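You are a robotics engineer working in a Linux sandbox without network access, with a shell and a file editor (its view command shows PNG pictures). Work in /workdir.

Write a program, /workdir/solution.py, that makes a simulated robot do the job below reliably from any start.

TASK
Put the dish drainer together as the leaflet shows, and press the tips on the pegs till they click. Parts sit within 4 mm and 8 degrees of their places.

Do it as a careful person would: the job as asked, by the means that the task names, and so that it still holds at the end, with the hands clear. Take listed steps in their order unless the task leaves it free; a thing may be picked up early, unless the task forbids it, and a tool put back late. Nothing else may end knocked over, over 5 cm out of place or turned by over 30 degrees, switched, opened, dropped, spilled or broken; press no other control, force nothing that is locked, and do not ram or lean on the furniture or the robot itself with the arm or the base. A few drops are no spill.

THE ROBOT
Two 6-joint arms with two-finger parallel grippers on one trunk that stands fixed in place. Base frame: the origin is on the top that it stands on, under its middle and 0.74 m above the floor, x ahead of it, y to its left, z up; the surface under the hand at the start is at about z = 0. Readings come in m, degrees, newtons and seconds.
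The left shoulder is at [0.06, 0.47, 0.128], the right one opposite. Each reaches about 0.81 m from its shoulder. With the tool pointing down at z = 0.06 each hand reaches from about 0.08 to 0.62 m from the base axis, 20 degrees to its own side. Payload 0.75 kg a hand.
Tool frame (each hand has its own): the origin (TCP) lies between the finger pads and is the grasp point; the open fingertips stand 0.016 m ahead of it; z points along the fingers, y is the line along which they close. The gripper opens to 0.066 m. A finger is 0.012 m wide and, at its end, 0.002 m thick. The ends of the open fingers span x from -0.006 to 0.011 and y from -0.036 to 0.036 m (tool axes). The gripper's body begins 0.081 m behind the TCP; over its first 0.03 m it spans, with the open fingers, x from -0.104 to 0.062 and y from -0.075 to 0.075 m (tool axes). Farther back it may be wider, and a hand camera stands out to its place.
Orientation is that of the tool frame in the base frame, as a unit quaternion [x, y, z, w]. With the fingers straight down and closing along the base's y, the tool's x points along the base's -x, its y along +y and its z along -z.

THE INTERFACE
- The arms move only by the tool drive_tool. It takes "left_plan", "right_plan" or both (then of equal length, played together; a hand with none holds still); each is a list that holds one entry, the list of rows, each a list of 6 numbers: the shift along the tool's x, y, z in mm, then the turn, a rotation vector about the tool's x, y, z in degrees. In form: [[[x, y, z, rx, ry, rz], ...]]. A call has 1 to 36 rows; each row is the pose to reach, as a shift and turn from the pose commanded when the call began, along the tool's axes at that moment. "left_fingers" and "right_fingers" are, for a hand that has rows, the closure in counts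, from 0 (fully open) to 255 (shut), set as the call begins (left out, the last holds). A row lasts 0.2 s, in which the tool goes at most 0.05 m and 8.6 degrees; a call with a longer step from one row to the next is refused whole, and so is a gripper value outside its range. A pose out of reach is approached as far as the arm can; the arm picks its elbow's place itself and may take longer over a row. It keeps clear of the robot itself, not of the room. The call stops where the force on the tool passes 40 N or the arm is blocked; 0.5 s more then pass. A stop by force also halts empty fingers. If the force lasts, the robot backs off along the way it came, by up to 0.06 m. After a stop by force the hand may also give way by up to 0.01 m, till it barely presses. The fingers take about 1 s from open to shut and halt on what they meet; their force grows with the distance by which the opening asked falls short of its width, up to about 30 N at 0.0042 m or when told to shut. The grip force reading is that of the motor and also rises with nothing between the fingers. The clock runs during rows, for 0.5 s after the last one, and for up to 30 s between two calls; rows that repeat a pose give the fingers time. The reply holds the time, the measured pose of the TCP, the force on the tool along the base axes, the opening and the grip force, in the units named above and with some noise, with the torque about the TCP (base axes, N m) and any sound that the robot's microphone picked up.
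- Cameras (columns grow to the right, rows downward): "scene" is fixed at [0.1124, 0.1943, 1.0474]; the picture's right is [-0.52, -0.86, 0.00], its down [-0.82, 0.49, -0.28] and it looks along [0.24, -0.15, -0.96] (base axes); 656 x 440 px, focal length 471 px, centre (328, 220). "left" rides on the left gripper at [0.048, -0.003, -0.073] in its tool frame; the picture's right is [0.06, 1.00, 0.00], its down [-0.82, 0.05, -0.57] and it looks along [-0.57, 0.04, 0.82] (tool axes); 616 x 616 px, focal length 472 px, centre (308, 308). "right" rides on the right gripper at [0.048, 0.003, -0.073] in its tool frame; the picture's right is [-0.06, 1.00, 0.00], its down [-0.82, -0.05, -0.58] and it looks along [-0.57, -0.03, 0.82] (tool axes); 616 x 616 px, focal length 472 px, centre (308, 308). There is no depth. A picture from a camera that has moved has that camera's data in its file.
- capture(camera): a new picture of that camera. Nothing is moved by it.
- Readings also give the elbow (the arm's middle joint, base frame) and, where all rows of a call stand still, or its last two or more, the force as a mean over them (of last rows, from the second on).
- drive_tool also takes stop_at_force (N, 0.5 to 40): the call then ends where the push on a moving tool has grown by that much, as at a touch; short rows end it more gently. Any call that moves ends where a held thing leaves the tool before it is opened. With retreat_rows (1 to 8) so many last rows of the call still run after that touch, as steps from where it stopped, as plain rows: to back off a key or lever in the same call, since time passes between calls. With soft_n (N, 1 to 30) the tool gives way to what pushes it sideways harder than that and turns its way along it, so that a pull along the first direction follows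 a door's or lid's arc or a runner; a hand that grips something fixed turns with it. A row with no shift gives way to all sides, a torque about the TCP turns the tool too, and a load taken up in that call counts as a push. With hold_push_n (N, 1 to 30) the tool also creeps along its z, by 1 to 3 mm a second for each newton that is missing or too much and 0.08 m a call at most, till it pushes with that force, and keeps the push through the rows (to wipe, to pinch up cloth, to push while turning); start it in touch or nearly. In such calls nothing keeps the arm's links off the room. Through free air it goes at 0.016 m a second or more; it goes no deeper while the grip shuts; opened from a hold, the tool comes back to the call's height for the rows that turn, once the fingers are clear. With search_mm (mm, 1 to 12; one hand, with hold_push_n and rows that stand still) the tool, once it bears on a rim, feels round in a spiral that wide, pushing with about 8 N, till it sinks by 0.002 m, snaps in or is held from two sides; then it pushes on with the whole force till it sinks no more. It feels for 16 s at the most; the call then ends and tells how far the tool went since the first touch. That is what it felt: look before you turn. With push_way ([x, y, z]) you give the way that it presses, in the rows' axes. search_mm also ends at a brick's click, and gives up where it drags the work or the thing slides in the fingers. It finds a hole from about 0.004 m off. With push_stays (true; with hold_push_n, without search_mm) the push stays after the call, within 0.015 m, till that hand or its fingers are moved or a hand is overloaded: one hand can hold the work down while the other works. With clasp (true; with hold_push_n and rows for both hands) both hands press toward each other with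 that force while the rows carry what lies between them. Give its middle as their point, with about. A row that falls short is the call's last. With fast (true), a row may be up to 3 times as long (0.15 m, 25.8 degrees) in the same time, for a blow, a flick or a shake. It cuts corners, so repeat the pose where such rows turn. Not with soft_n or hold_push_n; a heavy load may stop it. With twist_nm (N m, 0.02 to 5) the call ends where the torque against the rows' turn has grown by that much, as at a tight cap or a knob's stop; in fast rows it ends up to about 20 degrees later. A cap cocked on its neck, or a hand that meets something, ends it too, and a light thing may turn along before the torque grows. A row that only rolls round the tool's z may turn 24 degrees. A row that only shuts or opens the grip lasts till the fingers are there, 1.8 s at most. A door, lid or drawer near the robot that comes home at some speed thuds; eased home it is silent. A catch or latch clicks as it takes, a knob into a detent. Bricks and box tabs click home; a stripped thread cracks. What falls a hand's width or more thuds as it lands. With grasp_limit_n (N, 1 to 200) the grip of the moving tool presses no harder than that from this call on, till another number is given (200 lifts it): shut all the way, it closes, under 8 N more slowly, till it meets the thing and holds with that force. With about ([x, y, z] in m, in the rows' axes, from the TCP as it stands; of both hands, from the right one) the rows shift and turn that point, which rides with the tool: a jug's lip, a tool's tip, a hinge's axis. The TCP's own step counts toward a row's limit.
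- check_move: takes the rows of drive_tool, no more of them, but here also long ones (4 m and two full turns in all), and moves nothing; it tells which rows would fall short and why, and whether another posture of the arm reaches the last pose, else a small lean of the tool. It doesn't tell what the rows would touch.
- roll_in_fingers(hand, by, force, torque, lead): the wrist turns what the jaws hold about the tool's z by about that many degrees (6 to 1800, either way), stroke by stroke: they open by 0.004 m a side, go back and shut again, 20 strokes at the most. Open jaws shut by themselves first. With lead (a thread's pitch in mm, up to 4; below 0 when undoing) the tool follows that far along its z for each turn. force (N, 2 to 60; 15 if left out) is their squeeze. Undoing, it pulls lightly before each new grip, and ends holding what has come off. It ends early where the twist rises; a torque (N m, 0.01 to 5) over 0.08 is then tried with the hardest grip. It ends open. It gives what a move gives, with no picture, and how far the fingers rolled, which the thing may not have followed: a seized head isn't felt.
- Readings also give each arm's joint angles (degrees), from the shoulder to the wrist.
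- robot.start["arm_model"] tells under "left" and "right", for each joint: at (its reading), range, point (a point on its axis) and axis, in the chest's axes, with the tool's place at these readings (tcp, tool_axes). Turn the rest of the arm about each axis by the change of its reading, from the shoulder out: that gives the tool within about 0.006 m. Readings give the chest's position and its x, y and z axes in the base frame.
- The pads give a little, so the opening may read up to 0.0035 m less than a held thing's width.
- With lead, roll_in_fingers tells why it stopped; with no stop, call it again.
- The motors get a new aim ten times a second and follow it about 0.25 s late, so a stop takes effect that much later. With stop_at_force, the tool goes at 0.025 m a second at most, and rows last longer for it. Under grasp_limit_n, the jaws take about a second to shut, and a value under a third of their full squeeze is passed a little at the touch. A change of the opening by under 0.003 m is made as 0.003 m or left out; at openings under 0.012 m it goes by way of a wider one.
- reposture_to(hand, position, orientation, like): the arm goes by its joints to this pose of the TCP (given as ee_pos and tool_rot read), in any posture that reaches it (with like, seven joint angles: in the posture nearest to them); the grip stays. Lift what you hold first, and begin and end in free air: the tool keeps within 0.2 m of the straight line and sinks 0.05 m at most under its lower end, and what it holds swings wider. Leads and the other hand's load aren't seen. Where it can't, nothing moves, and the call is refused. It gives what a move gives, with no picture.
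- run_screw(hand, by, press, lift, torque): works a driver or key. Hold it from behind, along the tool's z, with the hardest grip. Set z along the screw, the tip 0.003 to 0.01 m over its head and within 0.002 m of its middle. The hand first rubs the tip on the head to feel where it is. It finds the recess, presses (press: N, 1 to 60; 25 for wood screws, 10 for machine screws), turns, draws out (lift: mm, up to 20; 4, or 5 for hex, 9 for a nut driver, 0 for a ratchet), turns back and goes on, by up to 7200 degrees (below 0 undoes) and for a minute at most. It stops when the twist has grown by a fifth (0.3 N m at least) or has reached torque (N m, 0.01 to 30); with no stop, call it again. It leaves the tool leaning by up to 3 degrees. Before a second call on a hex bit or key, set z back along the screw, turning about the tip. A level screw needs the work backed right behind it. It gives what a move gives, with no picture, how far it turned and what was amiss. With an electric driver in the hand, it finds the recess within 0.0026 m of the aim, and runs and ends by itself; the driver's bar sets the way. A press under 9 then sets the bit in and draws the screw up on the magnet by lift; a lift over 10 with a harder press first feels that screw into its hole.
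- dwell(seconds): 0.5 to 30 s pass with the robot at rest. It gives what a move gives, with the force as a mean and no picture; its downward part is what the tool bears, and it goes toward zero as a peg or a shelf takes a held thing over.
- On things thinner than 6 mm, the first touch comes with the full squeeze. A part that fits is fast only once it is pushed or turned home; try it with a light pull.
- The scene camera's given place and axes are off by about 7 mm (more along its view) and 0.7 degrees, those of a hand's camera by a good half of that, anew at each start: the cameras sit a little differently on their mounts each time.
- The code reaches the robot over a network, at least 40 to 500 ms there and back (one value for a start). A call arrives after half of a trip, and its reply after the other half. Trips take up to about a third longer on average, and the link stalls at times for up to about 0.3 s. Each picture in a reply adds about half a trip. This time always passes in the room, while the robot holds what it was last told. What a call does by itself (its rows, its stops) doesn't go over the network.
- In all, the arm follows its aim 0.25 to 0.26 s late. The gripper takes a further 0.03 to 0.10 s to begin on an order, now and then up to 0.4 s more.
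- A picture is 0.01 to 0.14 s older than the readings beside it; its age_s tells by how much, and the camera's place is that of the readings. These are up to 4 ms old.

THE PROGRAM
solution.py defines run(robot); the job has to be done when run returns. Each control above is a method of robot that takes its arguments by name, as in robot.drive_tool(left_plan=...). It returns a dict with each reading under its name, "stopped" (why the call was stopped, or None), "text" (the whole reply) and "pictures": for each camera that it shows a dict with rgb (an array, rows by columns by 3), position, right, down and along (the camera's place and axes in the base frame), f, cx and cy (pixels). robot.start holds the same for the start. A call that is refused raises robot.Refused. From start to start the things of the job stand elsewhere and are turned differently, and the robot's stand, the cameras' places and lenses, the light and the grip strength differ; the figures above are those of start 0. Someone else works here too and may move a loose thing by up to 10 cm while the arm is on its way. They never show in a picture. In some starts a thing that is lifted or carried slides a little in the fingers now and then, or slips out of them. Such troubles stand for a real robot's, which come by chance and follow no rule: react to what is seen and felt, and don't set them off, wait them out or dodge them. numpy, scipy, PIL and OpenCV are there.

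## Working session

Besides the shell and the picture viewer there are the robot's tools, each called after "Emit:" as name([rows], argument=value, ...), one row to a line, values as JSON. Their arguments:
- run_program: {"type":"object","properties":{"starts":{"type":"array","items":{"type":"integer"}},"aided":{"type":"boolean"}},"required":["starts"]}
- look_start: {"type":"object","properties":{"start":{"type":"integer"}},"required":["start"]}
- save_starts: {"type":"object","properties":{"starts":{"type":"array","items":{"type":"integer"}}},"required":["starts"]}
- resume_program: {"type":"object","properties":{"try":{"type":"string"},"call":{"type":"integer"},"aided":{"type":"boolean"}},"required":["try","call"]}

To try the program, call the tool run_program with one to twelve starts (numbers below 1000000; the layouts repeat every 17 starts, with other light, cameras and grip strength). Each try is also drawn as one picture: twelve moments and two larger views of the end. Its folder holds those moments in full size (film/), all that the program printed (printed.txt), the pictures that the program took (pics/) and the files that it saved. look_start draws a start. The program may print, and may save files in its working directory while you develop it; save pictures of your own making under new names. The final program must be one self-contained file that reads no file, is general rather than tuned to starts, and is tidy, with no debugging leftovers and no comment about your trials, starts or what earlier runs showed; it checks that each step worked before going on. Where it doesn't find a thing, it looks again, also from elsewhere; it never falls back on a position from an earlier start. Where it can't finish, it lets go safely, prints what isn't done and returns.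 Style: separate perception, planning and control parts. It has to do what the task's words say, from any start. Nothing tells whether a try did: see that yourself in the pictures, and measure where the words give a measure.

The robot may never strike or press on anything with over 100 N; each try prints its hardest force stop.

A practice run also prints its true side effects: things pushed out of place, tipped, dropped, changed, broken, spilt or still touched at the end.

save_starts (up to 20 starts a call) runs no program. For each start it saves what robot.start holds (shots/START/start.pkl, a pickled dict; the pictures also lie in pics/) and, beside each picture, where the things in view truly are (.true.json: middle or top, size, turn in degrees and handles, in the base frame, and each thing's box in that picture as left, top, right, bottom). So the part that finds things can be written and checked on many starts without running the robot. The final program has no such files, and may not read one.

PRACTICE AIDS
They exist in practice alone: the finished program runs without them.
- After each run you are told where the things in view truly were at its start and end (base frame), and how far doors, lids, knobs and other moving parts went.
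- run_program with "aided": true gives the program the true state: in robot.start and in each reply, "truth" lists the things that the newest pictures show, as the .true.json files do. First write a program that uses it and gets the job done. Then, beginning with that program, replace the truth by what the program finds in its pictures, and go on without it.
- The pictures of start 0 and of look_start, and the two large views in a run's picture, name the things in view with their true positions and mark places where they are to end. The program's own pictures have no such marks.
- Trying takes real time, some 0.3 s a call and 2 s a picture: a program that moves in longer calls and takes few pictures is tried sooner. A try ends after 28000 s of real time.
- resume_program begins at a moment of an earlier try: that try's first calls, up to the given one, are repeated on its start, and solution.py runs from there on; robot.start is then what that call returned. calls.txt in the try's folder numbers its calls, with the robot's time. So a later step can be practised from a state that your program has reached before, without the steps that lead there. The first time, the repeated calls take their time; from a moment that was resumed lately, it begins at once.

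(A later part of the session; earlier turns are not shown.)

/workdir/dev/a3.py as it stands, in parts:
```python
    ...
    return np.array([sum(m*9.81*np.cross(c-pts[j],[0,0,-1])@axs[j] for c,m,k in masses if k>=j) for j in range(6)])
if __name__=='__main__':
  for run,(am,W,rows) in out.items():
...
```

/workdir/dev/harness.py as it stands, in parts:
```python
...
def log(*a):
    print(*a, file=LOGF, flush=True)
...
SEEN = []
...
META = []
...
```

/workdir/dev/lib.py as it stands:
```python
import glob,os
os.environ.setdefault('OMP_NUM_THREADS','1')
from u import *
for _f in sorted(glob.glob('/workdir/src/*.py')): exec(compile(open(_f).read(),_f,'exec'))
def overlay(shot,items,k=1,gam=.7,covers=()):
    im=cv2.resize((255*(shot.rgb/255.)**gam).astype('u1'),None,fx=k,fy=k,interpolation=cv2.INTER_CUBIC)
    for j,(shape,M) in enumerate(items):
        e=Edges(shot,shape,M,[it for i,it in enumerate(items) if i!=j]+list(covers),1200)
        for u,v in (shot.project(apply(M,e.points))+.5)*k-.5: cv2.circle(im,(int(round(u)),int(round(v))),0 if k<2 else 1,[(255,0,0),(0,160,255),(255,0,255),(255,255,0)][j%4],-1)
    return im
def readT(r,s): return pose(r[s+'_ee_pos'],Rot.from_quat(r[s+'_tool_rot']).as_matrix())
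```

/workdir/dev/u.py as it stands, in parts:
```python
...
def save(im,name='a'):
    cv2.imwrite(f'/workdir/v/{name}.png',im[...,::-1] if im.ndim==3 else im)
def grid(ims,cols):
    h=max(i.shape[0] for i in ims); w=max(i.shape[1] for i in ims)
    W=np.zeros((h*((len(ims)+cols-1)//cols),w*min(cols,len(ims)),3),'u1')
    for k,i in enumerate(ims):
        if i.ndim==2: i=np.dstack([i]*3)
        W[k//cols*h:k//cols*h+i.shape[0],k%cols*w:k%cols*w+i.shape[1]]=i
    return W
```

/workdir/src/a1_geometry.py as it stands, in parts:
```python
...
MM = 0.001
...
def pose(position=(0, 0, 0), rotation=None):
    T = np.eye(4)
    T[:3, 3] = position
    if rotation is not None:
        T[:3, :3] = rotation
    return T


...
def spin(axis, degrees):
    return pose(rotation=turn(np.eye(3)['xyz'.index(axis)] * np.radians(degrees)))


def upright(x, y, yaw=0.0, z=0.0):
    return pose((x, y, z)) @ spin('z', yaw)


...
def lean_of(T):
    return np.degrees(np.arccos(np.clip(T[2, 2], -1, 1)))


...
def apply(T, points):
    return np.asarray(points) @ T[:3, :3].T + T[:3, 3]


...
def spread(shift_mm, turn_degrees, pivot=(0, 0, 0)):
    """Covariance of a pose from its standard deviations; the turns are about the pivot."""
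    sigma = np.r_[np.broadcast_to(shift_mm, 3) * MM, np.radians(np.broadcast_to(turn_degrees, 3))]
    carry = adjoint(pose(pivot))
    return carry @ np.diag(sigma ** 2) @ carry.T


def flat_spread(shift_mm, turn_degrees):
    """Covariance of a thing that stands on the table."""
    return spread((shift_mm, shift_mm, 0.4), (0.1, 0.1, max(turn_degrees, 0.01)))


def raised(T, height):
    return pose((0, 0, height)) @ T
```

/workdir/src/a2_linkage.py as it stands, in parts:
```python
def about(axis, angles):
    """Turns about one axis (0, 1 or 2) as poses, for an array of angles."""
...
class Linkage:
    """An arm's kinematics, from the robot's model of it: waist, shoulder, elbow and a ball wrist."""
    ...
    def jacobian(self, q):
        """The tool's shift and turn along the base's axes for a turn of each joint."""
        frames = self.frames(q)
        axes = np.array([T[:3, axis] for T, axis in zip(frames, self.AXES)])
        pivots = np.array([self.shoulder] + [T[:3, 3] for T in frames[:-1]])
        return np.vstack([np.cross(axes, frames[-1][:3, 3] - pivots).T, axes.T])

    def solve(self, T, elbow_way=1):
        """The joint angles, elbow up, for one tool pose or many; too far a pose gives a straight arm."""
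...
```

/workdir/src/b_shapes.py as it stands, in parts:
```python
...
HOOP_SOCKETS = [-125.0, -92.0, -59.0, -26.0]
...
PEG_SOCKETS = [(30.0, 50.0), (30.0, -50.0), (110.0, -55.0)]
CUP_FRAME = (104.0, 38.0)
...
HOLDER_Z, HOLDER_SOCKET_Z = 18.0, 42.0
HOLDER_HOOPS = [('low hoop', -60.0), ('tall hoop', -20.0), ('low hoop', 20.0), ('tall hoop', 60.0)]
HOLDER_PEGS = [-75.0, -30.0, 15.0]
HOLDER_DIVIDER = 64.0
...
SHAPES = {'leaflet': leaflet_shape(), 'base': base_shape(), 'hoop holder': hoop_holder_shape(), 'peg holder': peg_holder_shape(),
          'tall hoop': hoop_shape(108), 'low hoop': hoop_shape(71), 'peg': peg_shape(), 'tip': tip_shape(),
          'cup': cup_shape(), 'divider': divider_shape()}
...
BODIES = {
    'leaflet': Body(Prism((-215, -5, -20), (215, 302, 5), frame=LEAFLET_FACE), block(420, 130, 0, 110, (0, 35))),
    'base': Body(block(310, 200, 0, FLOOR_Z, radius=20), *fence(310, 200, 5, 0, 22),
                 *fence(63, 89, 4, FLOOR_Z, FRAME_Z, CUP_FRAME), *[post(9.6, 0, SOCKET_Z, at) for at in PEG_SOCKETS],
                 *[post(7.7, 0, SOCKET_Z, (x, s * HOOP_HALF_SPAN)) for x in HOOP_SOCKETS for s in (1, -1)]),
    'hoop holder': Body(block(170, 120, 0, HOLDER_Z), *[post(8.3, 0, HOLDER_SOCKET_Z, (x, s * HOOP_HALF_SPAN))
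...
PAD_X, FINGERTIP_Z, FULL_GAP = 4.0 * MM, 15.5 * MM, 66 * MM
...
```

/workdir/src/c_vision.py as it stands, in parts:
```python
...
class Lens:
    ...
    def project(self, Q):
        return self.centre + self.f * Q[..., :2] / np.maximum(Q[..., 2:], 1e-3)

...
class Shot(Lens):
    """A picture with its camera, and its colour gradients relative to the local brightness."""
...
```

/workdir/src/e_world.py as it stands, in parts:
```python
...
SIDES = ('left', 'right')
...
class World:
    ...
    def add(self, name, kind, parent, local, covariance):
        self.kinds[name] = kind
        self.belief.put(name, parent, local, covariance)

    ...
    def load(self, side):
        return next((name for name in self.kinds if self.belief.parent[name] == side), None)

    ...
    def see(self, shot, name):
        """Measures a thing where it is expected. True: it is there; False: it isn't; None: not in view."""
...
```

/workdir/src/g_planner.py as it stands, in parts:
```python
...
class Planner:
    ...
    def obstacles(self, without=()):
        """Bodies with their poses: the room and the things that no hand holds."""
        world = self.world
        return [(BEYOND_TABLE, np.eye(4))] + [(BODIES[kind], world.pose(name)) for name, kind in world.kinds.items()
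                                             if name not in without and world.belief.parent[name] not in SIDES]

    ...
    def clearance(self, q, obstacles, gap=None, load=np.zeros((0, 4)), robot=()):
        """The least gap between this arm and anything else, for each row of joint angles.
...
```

```bash
cd /workdir; cat runs/008_start0/log.txt | cut -c1-170
```

```text
 goto left 1 True [ 1.61 -0.79  0.86 -1.54 -0.33  1.29]
 goto right 1 True [-0.1   0.62 -0.3  -0.37  0.07  0.28]
     pic 1 right base score 0.61 seen 7544 strain 2.0 [-1.41  4.77 -1.93] [ 1.5  -0.06 -0.3 ]
 goto right 1 True [-0.03  0.1   0.03  0.24 -0.   -0.34]
     pic 2 right base score 0.59 seen 6379 strain 0.4 [ 2.82  2.53 -1.56] [ 0.18 -0.22  0.05]
 goto right 1 True [ 0.66 -0.48  0.1  -0.85 -0.04  0.75]
     pic 3 right base score 0.55 seen 6850 strain 6.3 [ 1.9  -0.5  -0.66] [-0.14  0.03  0.09]
 goto right 1 True [-0.29  0.07  0.2   0.99  0.43 -0.86]
     pic 4 right base score 0.63 seen 7420 strain 1.2 [ 0.35  0.35 -0.11] [ 0.08 -0.11 -0.02]
 goto right 1 True [-0.05 -0.37 -0.31 -0.35 -0.33  0.24]
     pic 5 right base score 0.67 seen 7874 strain 1.8 [-0.69  0.33  0.36] [ 0.01 -0.   -0.03]
 goto right 1 True [ 0.26  0.7   0.27  1.55  0.3  -0.96]
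     pic 6 right base score 0.56 seen 7601 strain 2.3 [-0.85  0.61  0.35] [-0.01  0.12 -0.06]
calibrated [-0.35 -0.48  0.57  1.19 -0.51 -1.08] [0.41 0.27 0.61]
 goto right 1 True [-0.83 -0.52  0.64  1.19  0.1  -0.64]
 goto left 1 True [ 0.03  0.8  -0.12  0.43 -0.08 -0.47]
     pic 7 left base score 0.54 seen 7302 strain 6.8 [ 5.04 -0.07 12.2 ] [-0.22 -3.43  0.4 ]
 goto left 1 True [ 0.16 -0.4   0.43  0.08 -0.19  0.35]
     pic 8 left base score 0.64 seen 6803 strain 2.1 [-1.63 -2.03 -2.91] [-0.37  0.13  0.04]
 goto left 1 True [-0.29  0.03 -0.41  0.61 -0.13 -0.15]
     pic 9 left base score 0.59 seen 6458 strain 6.4 [0.16 0.52 2.04] [ 0.25 -0.04 -0.15]
 goto left 1 True [ 0.2   0.46  0.16 -0.06  0.4   0.4 ]
     pic 10 left base score 0.58 seen 6962 strain 0.5 [0.38 0.39 0.1 ] [-0.02 -0.03 -0.03]
 goto left 1 True [-0.46  0.14 -0.19  0.97  0.24 -1.23]
     pic 11 left base score 0.66 seen 8080 strain 4.8 [-0.03  0.64  0.82] [ 0.06 -0.1  -0.04]
 goto left 1 True [ 0.31 -0.34  0.02  0.41 -0.18  0.15]
     pic 12 left base score 0.56 seen 7201 strain 1.4 [-0.02  0.45  0.29] [-0.02  0.   -0.01]
calibrated [-0.92  0.2   0.36  1.32 -2.48  1.73] [0.42 0.29 0.55]
 goto left 1 True [-0.33 -0.   -0.18 -0.85 -0.03  0.51]
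     pic 13 left hoop holder score 0.49 seen 1492 strain 10.4 [-0.24  5.83 -1.7 ] [ 0.   -0.18 -0.96]
     pic 13 left tall hoop score 0.75 seen 791 strain 1.9 [ 0.15 -0.07  0.56] [-0.17  0.03 -0.12]
room [0.15 0.8 ]
 goto left 2 True [ 0.37  0.68  0.1  -0.75 -0.28  0.63]
     pic 14 left hoop holder score 0.54 seen 1597 strain 10.0 [ 0.84 -0.85 -1.91] [-0.15 -0.01 -0.03]
     pic 14 left tall hoop score 0.61 seen 574 strain 0.3 [-0.07  0.   -0.1 ] [-0.02 -0.06  0.04]
pre t 86.5 miss [ 1.14  0.35 22.08] [-0.05 -0.6   0.34] F [1.5, 0.6, 4.0] gap 0.026 0.0
at t 87.9 miss [-1.08 -0.32  0.21] [-0.1   0.24 -0.21] F [2.1, 0.4, 4.2] gap 0.026 0.1
settled t 88.8 miss [-0.48  0.27 -0.76] [-0.02  0.1  -0.21] F [0.4, 0.8, 2.7] gap 0.026 0.0
closed t 90.2 miss [-0.37  0.64 -0.84] [ 0.31  0.02 -0.09] F [-1.7, 0.8, 3.7] gap 0.0047 29.4
lifted t 92.3 miss [-1.14  0.9  -0.57] [ 0.18  0.29 -0.03] F [-0.6, -0.9, -5.8] gap 0.0047 29.7
     pic 16 left tall hoop score 0.56 seen 396 strain 0.3 [-1.65  0.31  0.08] [0.26 0.91 0.2 ]
room [-0.28 -0.12]
no route
     pic 17 left base score 0.60 seen 2735 strain 3.4 [-0.42  1.22  0.44] [ 0.02 -0.01  0.  ]
     pic 17 left tall hoop score 0.18 seen 403 strain 1.2 [ 0.46 -0.14  0.03] [-0.11 -0.01 -0.01]
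 goto right 1 True [-0.18  1.04  0.36 -1.04  0.26 -0.34]
     pic 18 right base score 0.57 seen 3322 strain 1.1 [ 0.38 -0.75  0.2 ] [-0.05 -0.01  0.06]
     pic 18 right tall hoop score 0.06 seen 841 strain 1.0 [ 0.21  1.67 -0.29] [ 1.05 -0.13 -0.03]
  rel sd [0.85 1.75 0.55]
 goto right 1 True [-0.13 -0.19 -0.45  0.48 -0.23 -0.27]
     pic 19 right base score 0.58 seen 2980 strain 0.9 [ 0.38  0.01 -0.32] [ 0.   -0.03  0.  ]
     pic 19 right tall hoop score 0.09 seen 990 strain 5.5 [-0.25  3.08 -0.75] [ 1.48  0.05 -0.04]
  rel sd [0.85 1.75 0.55]
fine t 112.5 miss [ 0.92 -1.63 -2.09] [-0.12 -0.11  0.27] F [16.8, -15.9, 4.2] gap 0.0047 30.1
fine t 113.4 miss [-2.15  0.1  -0.78] [ 0.05  0.34 -0.23] F [12.7, -12.7, 1.7] gap 0.0047 30.5
fine t 114.4 miss [-0.68  0.93  0.05] [0.17 0.12 0.18] F [-12.8, 10.8, -5.0] gap 0.0047 30.1
fine t 115.3 miss [ 2.15 -3.6   1.02] [-0.7 -0.4 -0.4] F [-0.5, -1.4, 0.6] gap 0.0047 30.4
fine t 116.3 miss [-0.01  2.72  0.86] [ 0.37 -0.01  0.17] F [1.7, -1.4, 2.0] gap 0.0047 29.7
fine t 117.3 miss [ 0.61 -0.94  1.34] [-0.27 -0.14  0.27] F [-12.9, 13.6, -5.8] gap 0.0047 30.1
     pic 20 right base score 0.58 seen 2921 strain 0.6 [ 0.28 -0.01  0.03] [-0.01  0.    0.02]
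     pic 20 right tall hoop score 0.10 seen 1000 strain 7.4 [-0.05  4.53 -0.85] [ 2.6  -0.04 -0.05]
fine t 122.3 miss [-0.32  0.34 -0.93] [0.01 0.08 0.27] F [-6.1, 6.3, -2.7] gap 0.0047 30.1
down 29 t 123.7 miss [ 0.78  1.18 -1.61] [ 0.25 -0.21 -0.14] F [16.4, -15.1, 3.0] gap 0.0047 29.8
down 20 t 125.4 miss [ 0.93  0.86 -1.62] [ 0.25 -0.21 -0.19] F [17.3, -14.7, 2.2] gap 0.0047 30.0
down 12 t 126.7 miss [ 0.88  0.63 -0.83] [ 0.26 -0.22 -0.23] F [15.8, -15.6, 1.9] gap 0.0047 30.0
down 8 t 127.9 miss [ 0.93  0.18 -1.33] [ 0.16 -0.16 -0.24] F [14.9, -14.0, 2.7] gap 0.0047 30.1
relax t 129.4 miss [-1.27  1.84 -4.41] [ 0.52  0.17 -0.54] F [-10.2, 10.0, -4.8] gap 0.0047 29.7
open t 131.4 miss [-2.02  0.98 -4.32] [ 0.32  0.29 -0.48] F [-2.4, 1.8, -0.4] gap 0.0177 0.1
     pic 23 right base score 0.57 seen 2887 strain 0.3 [-0.17  0.14 -0.09] [ 0.01  0.01 -0.01]
     pic 23 right tall hoop score 0.04 seen 891 strain 0.4 [-0.04  0.07 -0.83] [-0.19 -0.72 -0.  ]
final [-125.    0.   14.    0.    0.    0.]
no route
     pic 24 left hoop holder score 0.56 seen 2118 strain 3.3 [-0.17 -0.93 -0.1 ] [-0.01 -0.01  0.14]
     pic 24 left tall hoop score 0.53 seen 621 strain 4.1 [-0.03  0.19  0.3 ] [0.1  1.89 0.3 ]
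room [-0.06  0.82]
no route
     pic 25 left hoop holder score 0.53 seen 1118 strain 1.1 [ 0.01 -0.4   0.12] [0.01 0.06 0.06]
     pic 25 left tall hoop score 0.53 seen 601 strain 0.2 [-0.06  0.05  0.06] [ 0.01  0.12 -0.01]
pre t 151.2 miss [ 0.15 -0.38 22.33] [-0.81 -0.13  0.14] F [8.9, -5.5, 1.5] gap 0.026 0.0
at t 152.5 miss [-0.15 -0.22 -1.64] [-0.35  0.01  0.16] F [0.8, 0.4, 3.5] gap 0.026 0.0
settled t 152.5 miss [-0.15 -0.22 -1.64] [-0.35  0.01  0.16] F [0.8, 0.4, 3.5] gap 0.026 0.0
closed t 153.9 miss [-0.95 -0.17 -3.57] [ 0.41  0.31 -0.2 ] F [-2.6, 2.6, 0.2] gap 0.0031 30.4
lifted t 156.2 miss [-1.94  0.05 -0.73] [ 0.22  0.23 -0.46] F [-0.2, -1.0, -4.8] gap 0.003 29.8
     pic 27 left tall hoop score 0.40 seen 365 strain 2.8 [2.45 3.12 0.11] [ 2.25 -0.81 -0.13]
room [-0.28  0.22]
no route
     pic 28 left base score 0.62 seen 2269 strain 0.8 [0.34 0.24 0.02] [ 0.01 -0.07 -0.03]
     pic 28 left tall hoop score 0.65 seen 383 strain 1.9 [-0.03  0.14 -0.28] [-0.22  0.15  0.08]
 goto right 1 True [ 0.17  0.07 -0.14 -0.03  0.47  0.29]
     pic 29 right base score 0.53 seen 2713 strain 1.2 [ 0.13  0.27 -0.09] [ 0.01  0.02 -0.04]
     pic 29 right tall hoop score 0.46 seen 1085 strain 20.0 [-1.09 -1.53  0.59] [-1.25  0.39  0.19]
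  rel sd [0.31 0.17 0.14]
 goto right 1 True [-0.12  0.38 -0.06  0.3   0.3  -0.56]
     pic 30 right base score 0.56 seen 3067 strain 1.8 [ 0.02 -0.17 -0.19] [-0.07  0.05 -0.03]
     pic 30 right tall hoop score 0.47 seen 979 strain 13.2 [-0.78 -0.54  0.2 ] [-0.18  0.28 -0.04]
  rel sd [0.26 0.11 0.1 ]
fine t 176.3 miss [ 2.79 -1.53  0.57] [-0.36 -0.5  -0.05] F [1.1, -0.8, 3.0] gap 0.003 30.4
fine t 177.3 miss [-4.15  1.28 -2.43] [0.42 0.91 0.06] F [-4.0, 5.1, 0.1] gap 0.003 29.9
fine t 178.3 miss [ 1.99 -1.22  0.47] [-0.36 -0.5  -0.06] F [14.6, -14.7, 3.3] gap 0.003 30.3
fine t 179.2 miss [-1.63  0.93  1.19] [ 0.14  0.27 -0.04] F [-10.6, 11.0, -4.9] gap 0.003 30.2
fine t 180.2 miss [ 0.77  0.52 -2.06] [ 0.31 -0.11 -0.05] F [-7.4, 6.8, -1.3] gap 0.003 29.9
fine t 181.2 miss [-1.4  -1.63  0.75] [-0.42  0.23 -0.2 ] F [12.9, -15.3, 3.6] gap 0.003 30.1
     pic 31 right base score 0.58 seen 3006 strain 0.7 [-0.11  0.03 -0.04] [-0.02  0.05 -0.02]
     pic 31 right tall hoop score 0.55 seen 981 strain 2.2 [-0.26 -0.16  0.07] [-0.12  0.1  -0.02]
fine t 189.1 miss [ 2.4   0.15 -0.01] [ 0.09 -0.57  0.1 ] F [0.1, 1.7, 1.2] gap 0.003 30.1
down 29 t 190.4 miss [-1.43 -0.1  -1.67] [ 0.01  0.31 -0.41] F [12.6, -14.1, 1.9] gap 0.0029 29.7
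down 20 t 191.9 miss [-0.69 -0.67  0.65] [-0.05  0.21 -0.44] F [11.7, -12.4, 2.1] gap 0.0029 30.1
down 12 t 193.3 miss [-0.66 -0.23  1.59] [-0.17  0.02 -0.59] F [7.8, -8.3, 0.9] gap 0.0029 30.0
down 8 t 194.6 miss [ 0.34 -1.36  5.26] [-0.46 -0.21 -0.59] F [11.3, -12.9, 4.3] gap 0.0029 29.8
relax t 196.1 miss [-2.3   0.62  4.75] [-0.14  0.27 -0.56] F [-6.7, 5.2, -5.6] gap 0.0029 30.1
open t 198.1 miss [-2.4   0.62  4.85] [-0.14  0.27 -0.56] F [-4.5, 3.5, -1.3] gap 0.0178 0.0
     pic 34 right base score 0.56 seen 2990 strain 0.5 [-0.02 -0.22 -0.12] [-0.03  0.02  0.02]
     pic 34 right tall hoop score 0.61 seen 883 strain 0.4 [0.13 0.24 0.02] [ 0.12 -0.38  0.01]
final [-91.88   0.24  14.02   2.17  -6.55   0.24]
```

```bash
cd /workdir/dev; cat > see.py <<'E'
# see.py RUN pics... [-k scale] [-c kind] [-n] : overlays of fitted poses -> v/a.png
import sys
from lib import *
def runpath(r): return sorted(glob.glob(f'/workdir/runs/{r}*'))[0]
def getshot(run,meta):
    n,p,cam,blk,T=meta
    S=Shot(dict(p,rgb=cv2.imread(f'{run}/s{n:03d}.png')[...,::-1].copy())); S.blocked=cv2.imdecode(blk,0); S.camera=cam; S.number=n; S.T=T
    return S
if __name__=='__main__':
    a=sys.argv[1:]; opt={}
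    for f in ('-k','-c','-cols','-w'):
        if f in a: i=a.index(f); opt[f]=a[i+1]; del a[i:i+2]
    plain='-n' in a; a=[x for x in a if x!='-n']
    run=runpath(a[0]); META,SEEN=pickle.load(open(run+'/seen.pkl','rb')); M={m[0]:m for m in META}; ims=[]
    for n in map(int,a[1:]):
        S=getshot(run,M[n]); its={}
        for s in SEEN:
            if s[0]==n: its[(s[1],tuple(s[2][:3,3].round(2)))]=s
        its=list(its.values()); k=float(opt.get('-k',1))
        c=[s for s in its if s[1]==opt.get('-c')]
        if c:
            uv=S.project(apply(c[-1][4],SHAPES[c[-1][1]].vertices)); mid=(uv.min(0)+uv.max(0))/2; h=max(40,(uv.max(0)-uv.min(0)).max()*.65); W=int(opt.get('-w',400)); k=W/(2*h)
        im=overlay(S,[] if plain else [(SHAPES[s[1]],s[4]) for s in its],k,.7) if k>=1 else cv2.resize(overlay(S,[] if plain else [(SHAPES[s[1]],s[4]) for s in its],1,.7),None,fx=k,fy=k,interpolation=cv2.INTER_AREA)
        if c: im=cv2.warpAffine(im,np.array([[1,0,W/2-mid[0]*k],[0,1,W/2-mid[1]*k]]).round(),(W,W))
        cv2.putText(im,str(n),(3,14),0,.5,(255,255,0),1); ims.append(im)
    save(grid(ims,int(opt.get('-cols',3))))
E
python see.py 008 14 16 17 18 31 34 -k 0.7
```

```text
(no output)
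```

View /workdir/v/a.png

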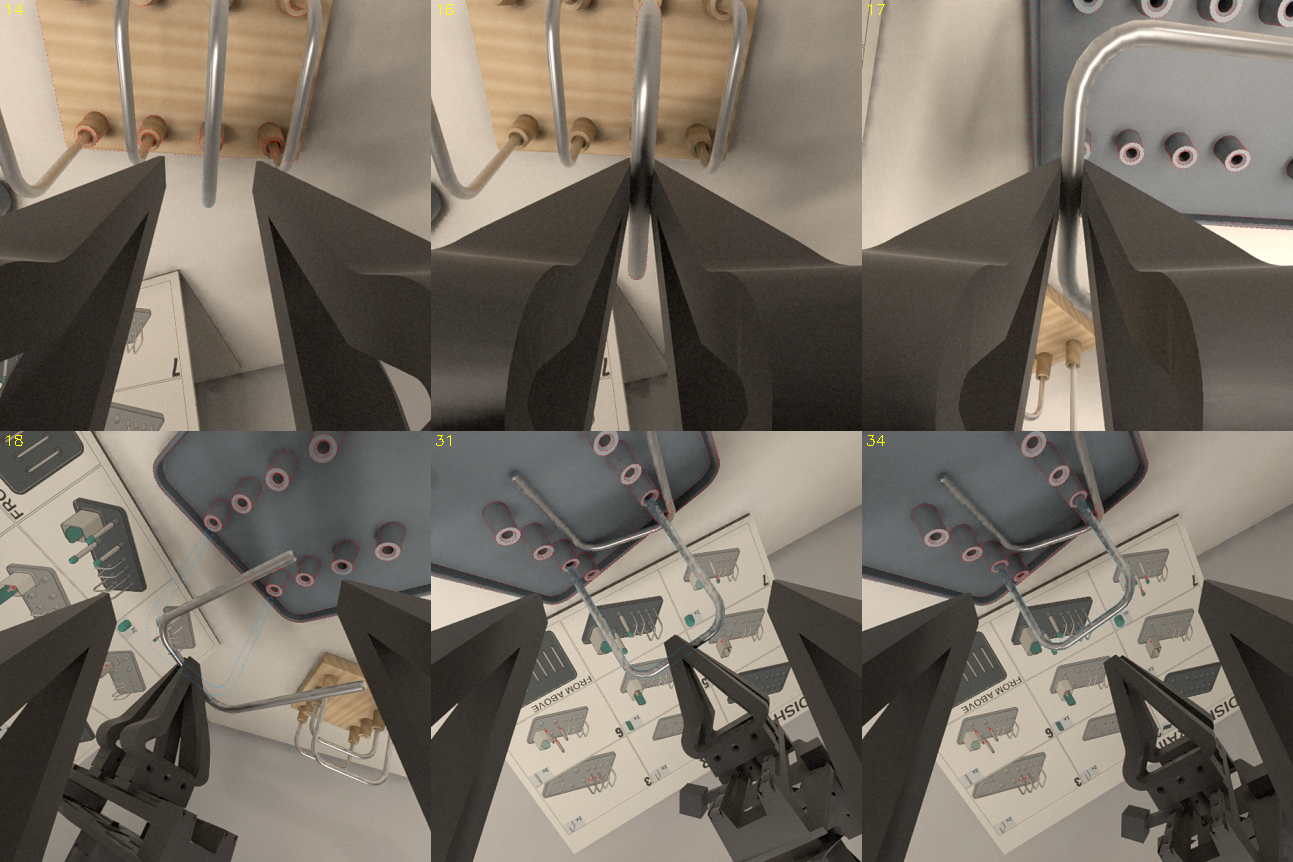

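```bash
cd /workdir; cat > src/h_grasps.py <<'E'


# ======================================================================================
# Planning 2: how to hold a part so that it can be taken where it is and put where it belongs.
# ======================================================================================

FINGERS_DOWN = pose(rotation=np.diag([-1.0, 1.0, -1.0]))
BACK_OFF = 0.05   # the hand comes in along its fingers from this far
HOVER = 0.016     # a part is carried in and out this far over the rim that it has to clear


class Grasp:
    """A tool pose in a part's frame: the pads meet at the point (mm), depth ahead of the TCP."""

    def __init__(self, point, width, yaw=0.0, pitch=0.0, roll=0.0, depth=8.0, cost=0.0):
        self.point, self.width = np.array(point) * MM, width * MM
        self.tool = (pose(self.point) @ spin('z', yaw) @ FINGERS_DOWN @ spin('x', roll) @ spin('y', pitch)
                     @ pose((-PAD_X, 0, -depth * MM)))
        self.cost = cost + (pitch / 40) ** 2 + (roll / 35) ** 2
        self.wide, self.ajar = min(FULL_GAP, self.width + 18 * MM), self.width + 8 * MM


def hoop_grasps(height):
    leans = np.arange(-50, 51, 12.5)
    return [Grasp((0, 0, height - 3), 6, 90, pitch, roll, 7) for pitch in leans for roll in leans]


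PITCHES = np.arange(-70, 71, 10)
GRASPS = {
    'tall hoop': hoop_grasps(108), 'low hoop': hoop_grasps(71),
    'peg': [Grasp((0, 0, 92), 15, 0, pitch, depth=9) for pitch in PITCHES],
    'tip': [Grasp((0, 0, 13), 20, 0, pitch, depth=10) for pitch in PITCHES],
    'cup': [Grasp((0, 0, 74), 52, 90, pitch) for pitch in PITCHES]
           + [Grasp((0, 38.5, 80), 3, yaw, pitch, cost=1.5) for pitch in PITCHES for yaw in (0, 180)],
    'divider': [Grasp((0, 0, 101), 4, 0, pitch) for pitch in PITCHES]
               + [Grasp((0, 0, 97), 44.5, 90, pitch, depth=10, cost=1.5) for pitch in PITCHES],
}
SYMMETRIES = {kind: about(2, np.radians(np.arange(0, 360, 15 if kind in ('peg', 'tip') else 180))) for kind in GRASPS}


class Seat:
    """A place for a part: its pose on a parent (None: the table) and how deep it goes in."""

    def __init__(self, parent, local, depth_mm):
        self.parent, self.local, self.depth = parent, local, depth_mm * MM


class Transfer:
    """One hand's way to take a part and seat it. taken, placed: the part's turn in itself at each end."""

    def __init__(self, cost, side, name, grasp, taken, placed):
        self.cost, self.side, self.name, self.grasp, self.taken, self.placed = cost, side, name, grasp, taken, placed


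class Stance:
    """Rates the tool poses at one end of a transfer, for each grasp and each turn of the part in itself."""

    def __init__(self, planner, name, T, rise, taking):
        kind = planner.world.kinds[name]
        self.planner, self.grasps, self.turns, self.taking = planner, GRASPS[kind], SYMMETRIES[kind], taking
        self.obstacles, self.part = planner.obstacles(without=[name]), [(BODIES[kind], T)]
        tools = T @ self.turns[None] @ np.array([grasp.tool for grasp in self.grasps])[:, None]
        stops = [tools] + [raised(tools, h) for h in np.linspace(0, rise, 4)[1:]]
        if taking:
            stops += [tools @ pose((0, 0, -back)) for back in np.linspace(0, BACK_OFF, 4)[1:]]
        self.q = planner.linkage.solve(np.stack(stops, 2))
        room = np.degrees(planner.linkage.room(self.q).min(2))
        smooth = np.abs(self.q - self.q[:, :, :1]).max((2, 3)) < 0.9
        twist = 0.1 * self.q[:, :, 0, 3] ** 2 + 0.03 * self.q[:, :, 0, 5] ** 2
        self.bound = np.where((room > 2) & smooth, (np.maximum(22 - room, 0) / 12) ** 2 + twist, np.inf)

    def best(self, g):
        """The least cost of a grasp here, and the turn that gives it."""
        order = np.argsort(self.bound[g])[:12]
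        order = order[np.isfinite(self.bound[g, order])]
        if not len(order):
            return np.inf, None
        q, gap = self.q[g, order], self.grasps[g].wide if self.taking else self.grasps[g].ajar
        gaps = self.planner.clearance(q.reshape(-1, 6), self.obstacles, gap).reshape(len(order), -1).min(1)
        fits = self.planner.clearance(q[:, 0], self.part, gap) > 0
        cost = self.bound[g, order] + (np.maximum(0.012 - gaps, 0) / 0.006) ** 2
        cost = np.where(fits & (gaps > 0.001), cost, np.inf)
        return cost.min(), self.turns[order[cost.argmin()]]


def plan_transfer(planner, name, start, depth, seat, limit=np.inf):
    """The best transfer of a part that stands at start, depth deep in something; None if none beats the limit."""
    source = Stance(planner, name, start, depth + HOVER, True)
    target = Stance(planner, name, planner.world.pose(seat.parent) @ seat.local, seat.depth + HOVER, False)
    own = np.array([grasp.cost for grasp in source.grasps])
    bounds, best = own + source.bound.min(1) + target.bound.min(1), None
    for g in np.argsort(bounds):
        if bounds[g] >= limit:
            break
        cost, placed = target.best(g)
        if own[g] + cost + source.bound[g].min() < limit:
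            more, taken = source.best(g)
            if own[g] + cost + more < limit:
                limit = own[g] + cost + more
                best = Transfer(limit, planner.side, name, source.grasps[g], taken, placed)
    return best
E
cd dev; cat >> lib.py <<'E'
KIND = {'drainer base': 'base', 'tall plate hoop': 'tall hoop', 'low plate hoop': 'low hoop', 'glass peg': 'peg', 'cutlery cup': 'cup', 'cup divider': 'divider', 'peg tip': 'tip', 'peg holder': 'peg holder', 'hoop holder': 'hoop holder', 'drainer leaflet': 'leaflet'}
def truth(s):
    out=[]
    for cam in ('scene','left','right'):
        for t in json.load(open(f'/workdir/shots/{s}/pics/000_{cam}.true.json'))['things']:
            if not any(o['name']==t['name'] and o['centre']==t['centre'] for o in out): out.append(t)
    return out
class Fake:
    def __init__(s,n): s.start=pickle.load(open(f'/workdir/shots/{n}/start.pkl','rb'))
def trueworld(s):
    world=World(Fake(s)); n=0
    for t in truth(s):
        k = KIND.get(t['name']); T = upright(*t['centre'][:2], t['yaw'])
        if k in ('base', 'hoop holder', 'peg holder', 'cup', 'leaflet'): world.add(k, k, None, T, flat_spread(3, 1.5))
        if k == 'tip': world.add('tip %d' % n, k, None, T, flat_spread(3, 0)); n += 1
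    if 'hoop holder' in world.kinds:
      for i, (k, x) in enumerate(HOLDER_HOOPS): world.add('hoop %d' % i, k, 'hoop holder', pose((x * MM, 0, HOLDER_Z * MM)), spread(.4, (.3, 1.2, .3)))
    if 'peg holder' in world.kinds:
      for i, x in enumerate(HOLDER_PEGS): world.add('peg %d' % i, 'peg', 'peg holder', pose((x * MM, 0, HOLDER_Z * MM)), spread(.4, (1, 1, .01)))
      world.add('divider', 'divider', 'peg holder', pose((HOLDER_DIVIDER * MM, 0, HOLDER_Z * MM)), spread((1.5,.5,.5), (1.5, .5, .5)))
    return world
E
cat > f1.py <<'E'
from lib import *
import time
for s in range(17):
    w=trueworld(s); P=[Planner(w,k) for k in SIDES]; out=[]; t0=time.time(); done=set()
    def do(kind,seat):
        best=None
        for name in [n for n,k in w.kinds.items() if k==kind and n not in done]:
            for p in P:
                t=plan_transfer(p,name,w.pose(name),.024 if w.belief.parent[name] else 0,seat,best.cost if best else np.inf); best=t or best
        names=[n for n,k in w.kinds.items() if k==kind and n not in done]
        if not names: out.append(kind[:3]+':none'); return None
        name=best.name if best else names[0]
        out.append('%s:%s'%(kind[:3],'%s%.0f/%.1f'%(best.side[0].upper(),180-lean_of(best.grasp.tool),best.cost)+('*' if kind in('cup','divider') and best.grasp.width in (.003,.0445) else '') if best else 'XXX'))
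        w.add(name,kind,seat.parent,seat.local,spread(1,1)); done.add(name); return name
    for x,k in zip(HOOP_SOCKETS,['tall hoop']*2+['low hoop']*2): do(k,Seat('base',pose((x*MM,0,.014)),20))
    if do('cup',Seat('base',pose((*np.array(CUP_FRAME)*MM,.014)),14)): do('divider',Seat('cup',pose((0,0,.003)),86))
    socks=sorted(PEG_SOCKETS,key=lambda c:-np.linalg.norm(apply(w.pose('base'),np.r_[c,0]*MM)-w.linkages['right'].shoulder))
    pegs=[do('peg',Seat('base',pose((*np.array(c)*MM,.014)),20)) for c in socks]
    for p in pegs: do('tip',Seat(p,pose((0,0,.108)),10))
    print(s,' '.join(out),'%.0fs'%(time.time()-t0))
E
python f1.py
```

```text
0 tal:L12/0.1 tal:L12/0.1 low:L12/0.1 low:L0/0.0 cup:R0/0.0 div:R0/0.1 peg:R20/0.3 peg:R10/0.1 peg:R0/0.0 tip:R20/2.4 tip:R10/2.0 tip:R0/1.9 2s
1 tal:L12/0.1 tal:L0/0.0 low:L12/0.2 low:L0/0.0 cup:R0/0.1 div:R40/1.8 peg:R30/0.6 peg:R30/0.6 peg:R10/0.1 tip:R30/2.9 tip:R30/3.0 tip:R0/1.7 2s
2 tal:L12/0.1 tal:L0/0.0 low:L12/0.1 low:L0/0.0 cup:R40/1.3 div:R70/4.2 peg:R30/0.6 peg:R20/0.3 peg:R10/0.1 tip:L30/2.9 tip:R20/2.5 tip:R10/2.0 2s
3 tal:L0/0.0 tal:L0/0.0 low:L12/0.2 low:L0/0.0 cup:R0/0.1 div:R0/0.1 peg:R0/0.0 peg:R0/0.0 peg:R10/0.1 tip:R0/1.7 tip:R0/1.7 tip:R0/1.7 2s
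4 tal:L28/0.7 tal:L25/0.6 low:L12/0.2 low:L0/0.1 cup:R20/1.8* div:R30/0.7 peg:R30/0.6 peg:R10/0.1 peg:R0/0.0 tip:R30/2.9 tip:R10/2.1 tip:R0/1.7 2s
5 tal:L18/0.3 tal:L12/0.2 low:L12/0.2 low:L0/0.1 cup:R0/0.1 div:R0/0.1 peg:R0/0.0 peg:R0/0.0 peg:R0/0.0 tip:R0/1.7 tip:R0/1.7 tip:R20/2.4 1s
6 tal:L12/0.2 tal:L12/0.1 low:L12/0.2 low:L0/0.0 cup:R10/0.1 div:R40/1.5 peg:R30/0.7 peg:R30/0.6 peg:R0/0.0 tip:L30/2.9 tip:R30/2.9 tip:R10/2.0 2s
7 tal:L0/0.0 tal:L0/0.0 low:L12/0.2 low:L0/0.0 cup:R0/0.1 div:R10/0.2 peg:R10/0.1 peg:R0/0.0 peg:R0/0.0 tip:R20/2.4 tip:R0/1.7 tip:R0/1.7 3s
8 tal:L0/0.0 tal:L0/0.0 low:L12/0.2 low:L0/0.0 cup:R0/0.0 div:R10/0.1 peg:R20/0.3 peg:R10/0.1 peg:R0/0.0 tip:R20/2.4 tip:R10/2.0 tip:R0/1.7 2s
9 tal:L12/0.2 tal:L0/0.0 low:L12/0.1 low:L0/0.0 cup:R20/0.4 div:R40/1.3 peg:R10/0.1 peg:R0/0.0 peg:R0/0.0 tip:R10/2.1 tip:R0/1.9 tip:R0/1.7 3s
10 tal:L38/1.2 tal:L28/0.7 low:L12/0.3 low:L12/0.2 cup:R20/0.4 div:R20/0.4 peg:R20/0.3 peg:R0/0.0 peg:R0/0.0 tip:L0/1.7 tip:R0/1.7 tip:R0/1.7 2s
11 tal:L0/0.0 tal:L0/0.0 low:L12/0.1 low:L0/0.0 cup:R20/0.3 div:R70/4.9 peg:R20/0.3 peg:R0/0.0 peg:R0/0.0 tip:L10/2.0 tip:R0/1.7 tip:R10/2.0 2s
12 tal:none tal:none low:none low:none cup:R30/4.9* div:none peg:none peg:none peg:none tip:XXX tip:XXX tip:XXX 1s
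13 tal:L0/0.0 tal:L0/0.0 low:L12/0.2 low:L0/0.0 cup:R0/0.0 div:R0/0.1 peg:R10/0.1 peg:R0/0.0 peg:R0/0.0 tip:R10/2.0 tip:R0/1.7 tip:R0/1.7 3s
14 tal:L0/0.0 tal:L0/0.0 low:L12/0.2 low:L0/0.0 cup:R40/1.6 div:R50/2.5 peg:R20/0.4 peg:R20/0.3 peg:R10/0.1 tip:R20/2.9 tip:R20/2.5 tip:R10/2.3 2s
15 tal:L35/1.0 tal:L28/0.6 low:L18/0.3 low:L12/0.2 cup:XXX div:R60/2.8 peg:R60/3.0 peg:R40/1.1 peg:R30/0.6 tip:L10/2.0 tip:R40/3.6 tip:R30/3.0 2s
16 tal:L0/0.0 tal:L0/0.0 low:L12/0.2 low:L0/0.0 cup:R0/0.0 div:R0/0.0 peg:R0/0.0 peg:R0/0.0 peg:R0/0.0 tip:R0/1.7 tip:L0/1.7 tip:R0/1.7 2s
```

```bash
cd /workdir/dev; cat > t10.py <<'E'
from lib import *
for run in ('006_start0','006_start4','006_start7','007_start4'):
    x=pickle.load(open(f'../runs/{run}/log.pkl','rb')); am,L=x[0],x[-1]
    D=[];Tq=[]
    for r in L:
        k=r['side']; K=Linkage(am[k],pose((0,0,.128))); q=K.solve(readT(r['r'],k)); qc=K.solve(pose(r['cp'],r['cR']))
        if np.abs(qc-q).max()>.04 or q[2]<.4: continue
        D.append(qc-q); Tq.append(K.jacobian(q).T@np.r_[r['r'][k+'_force'],r['r'][k+'_ft_torque']])
    D=np.array(D);Tq=np.array(Tq)
    print(run,len(D)); 
    for j in range(6):
        p=np.polyfit(D[:,j],Tq[:,j],1); print('  J',j+1,'slope %.1f'%p[0],'zero at %.2f deg'%np.degrees(-p[1]/p[0]),'corr %.2f'%np.corrcoef(D[:,j],Tq[:,j])[0,1],'res %.2f Nm'%(Tq[:,j]-np.polyval(p,D[:,j])).std(),'sd d %.2f'%np.degrees(D[:,j].std()))
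E
python t10.py
```

```text
006_start0 48
  J 1 slope -3.7 zero at -0.47 deg corr -0.02 res 0.80 Nm sd d 0.21
  J 2 slope 20.5 zero at -2.13 deg corr 0.28 res 0.91 Nm sd d 0.75
  J 3 slope -67.8 zero at 0.51 deg corr -0.28 res 3.09 Nm sd d 0.75
  J 4 slope -12.8 zero at 0.18 deg corr -0.30 res 0.20 Nm sd d 0.29
  J 5 slope -50.9 zero at 0.23 deg corr -0.15 res 2.43 Nm sd d 0.41
  J 6 slope -8.9 zero at -0.07 deg corr -0.62 res 0.07 Nm sd d 0.36
006_start4 47
  J 1 slope 17.5 zero at 0.02 deg corr 0.13 res 0.61 Nm sd d 0.26
  J 2 slope 30.7 zero at -1.07 deg corr 0.48 res 0.69 Nm sd d 0.69
  J 3 slope -210.9 zero at -0.14 deg corr -0.71 res 2.06 Nm sd d 0.57
  J 4 slope -4.3 zero at 0.21 deg corr -0.19 res 0.23 Nm sd d 0.61
  J 5 slope 68.7 zero at -0.05 deg corr 0.16 res 2.10 Nm sd d 0.29
  J 6 slope -13.5 zero at -0.15 deg corr -0.78 res 0.07 Nm sd d 0.39
006_start7 46
  J 1 slope -24.0 zero at -0.32 deg corr -0.13 res 0.81 Nm sd d 0.25
  J 2 slope 47.2 zero at -0.67 deg corr 0.60 res 0.75 Nm sd d 0.68
  J 3 slope -217.1 zero at 0.04 deg corr -0.64 res 2.53 Nm sd d 0.55
  J 4 slope -7.0 zero at 0.48 deg corr -0.19 res 0.22 Nm sd d 0.35
  J 5 slope -24.1 zero at -0.38 deg corr -0.06 res 2.44 Nm sd d 0.32
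  J 6 slope -12.4 zero at -0.14 deg corr -0.82 res 0.06 Nm sd d 0.39
007_start4 77
  J 1 slope -50.7 zero at 0.02 deg corr -0.62 res 0.26 Nm sd d 0.23
  J 2 slope -72.4 zero at 0.27 deg corr -0.70 res 0.83 Nm sd d 0.65
  J 3 slope -123.7 zero at 0.19 deg corr -0.65 res 1.13 Nm sd d 0.44
  J 4 slope -10.1 zero at 0.27 deg corr -0.26 res 0.18 Nm sd d 0.28
  J 5 slope 51.6 zero at -0.32 deg corr 0.26 res 0.84 Nm sd d 0.26
  J 6 slope -14.0 zero at 0.00 deg corr -0.83 res 0.06 Nm sd d 0.36
```

```bash
cd /workdir/dev; cat > t11.py <<'E'
from lib import *
for run in ('006_start0','006_start4','006_start7','007_start4'):
    x=pickle.load(open(f'../runs/{run}/log.pkl','rb')); am,L=x[0],x[-1]
    for mode in ('lin','full','damp'):
      A=[];b=[]
      for r in L:
        k=r['side']; K=Linkage(am[k],pose((0,0,.128))); q=K.solve(readT(r['r'],k)); qc=K.solve(pose(r['cp'],r['cR']))
        if np.abs(qc-q).max()>.04 or q[2]<.4: continue
        J=K.jacobian(q)
        G=np.linalg.pinv(J[:3].T) if mode=='lin' else np.linalg.inv(J.T)[:3] if mode=='full' else (np.linalg.inv(J@J.T+.03**2*np.eye(6))@J)[:3]
        A.append(np.c_[-G*(qc-q),G*(k=='left'),G*(k=='right')]); b.append(r['r'][k+'_force'])
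      A=np.vstack(A); b=np.concatenate(b); p=np.linalg.lstsq(A,b,rcond=None)[0]
      print(run,mode,p[:6].round(0),'res %.2f of %.2f'%((A@p-b).std(),b.std()))
E
python t11.py
```

```text
006_start0 lin [ 12. 167. 518.  18. 548.   0.] res 4.18 of 7.57
006_start0 full [  63.  208.   12.  -58. -186.  -44.] res 4.16 of 7.57
006_start0 damp [  66.  226.   11.  -70. -188.  -44.] res 4.37 of 7.57
006_start4 lin [-47. 109. 476.  69. 284.   0.] res 3.04 of 6.79
006_start4 full [  29.  184.   42.  150. -143.   -8.] res 3.41 of 6.79
006_start4 damp [  24.  192.   50.  120. -139.    1.] res 3.48 of 6.79
006_start7 lin [  8. 124. 643.  19. 533.   0.] res 3.28 of 7.69
006_start7 full [  40.  178.   61. -146. -239.  -13.] res 3.45 of 7.69
006_start7 damp [  40.  189.   70. -156. -247.  -13.] res 3.56 of 7.69
007_start4 lin [ 84. 152. 224.  63. 240.  -0.] res 2.01 of 3.38
007_start4 full [ 102.   75.   81.  285. -179.  -21.] res 1.88 of 3.38
007_start4 damp [ 112.   76.   84.  152. -179.  -19.] res 1.90 of 3.38
```

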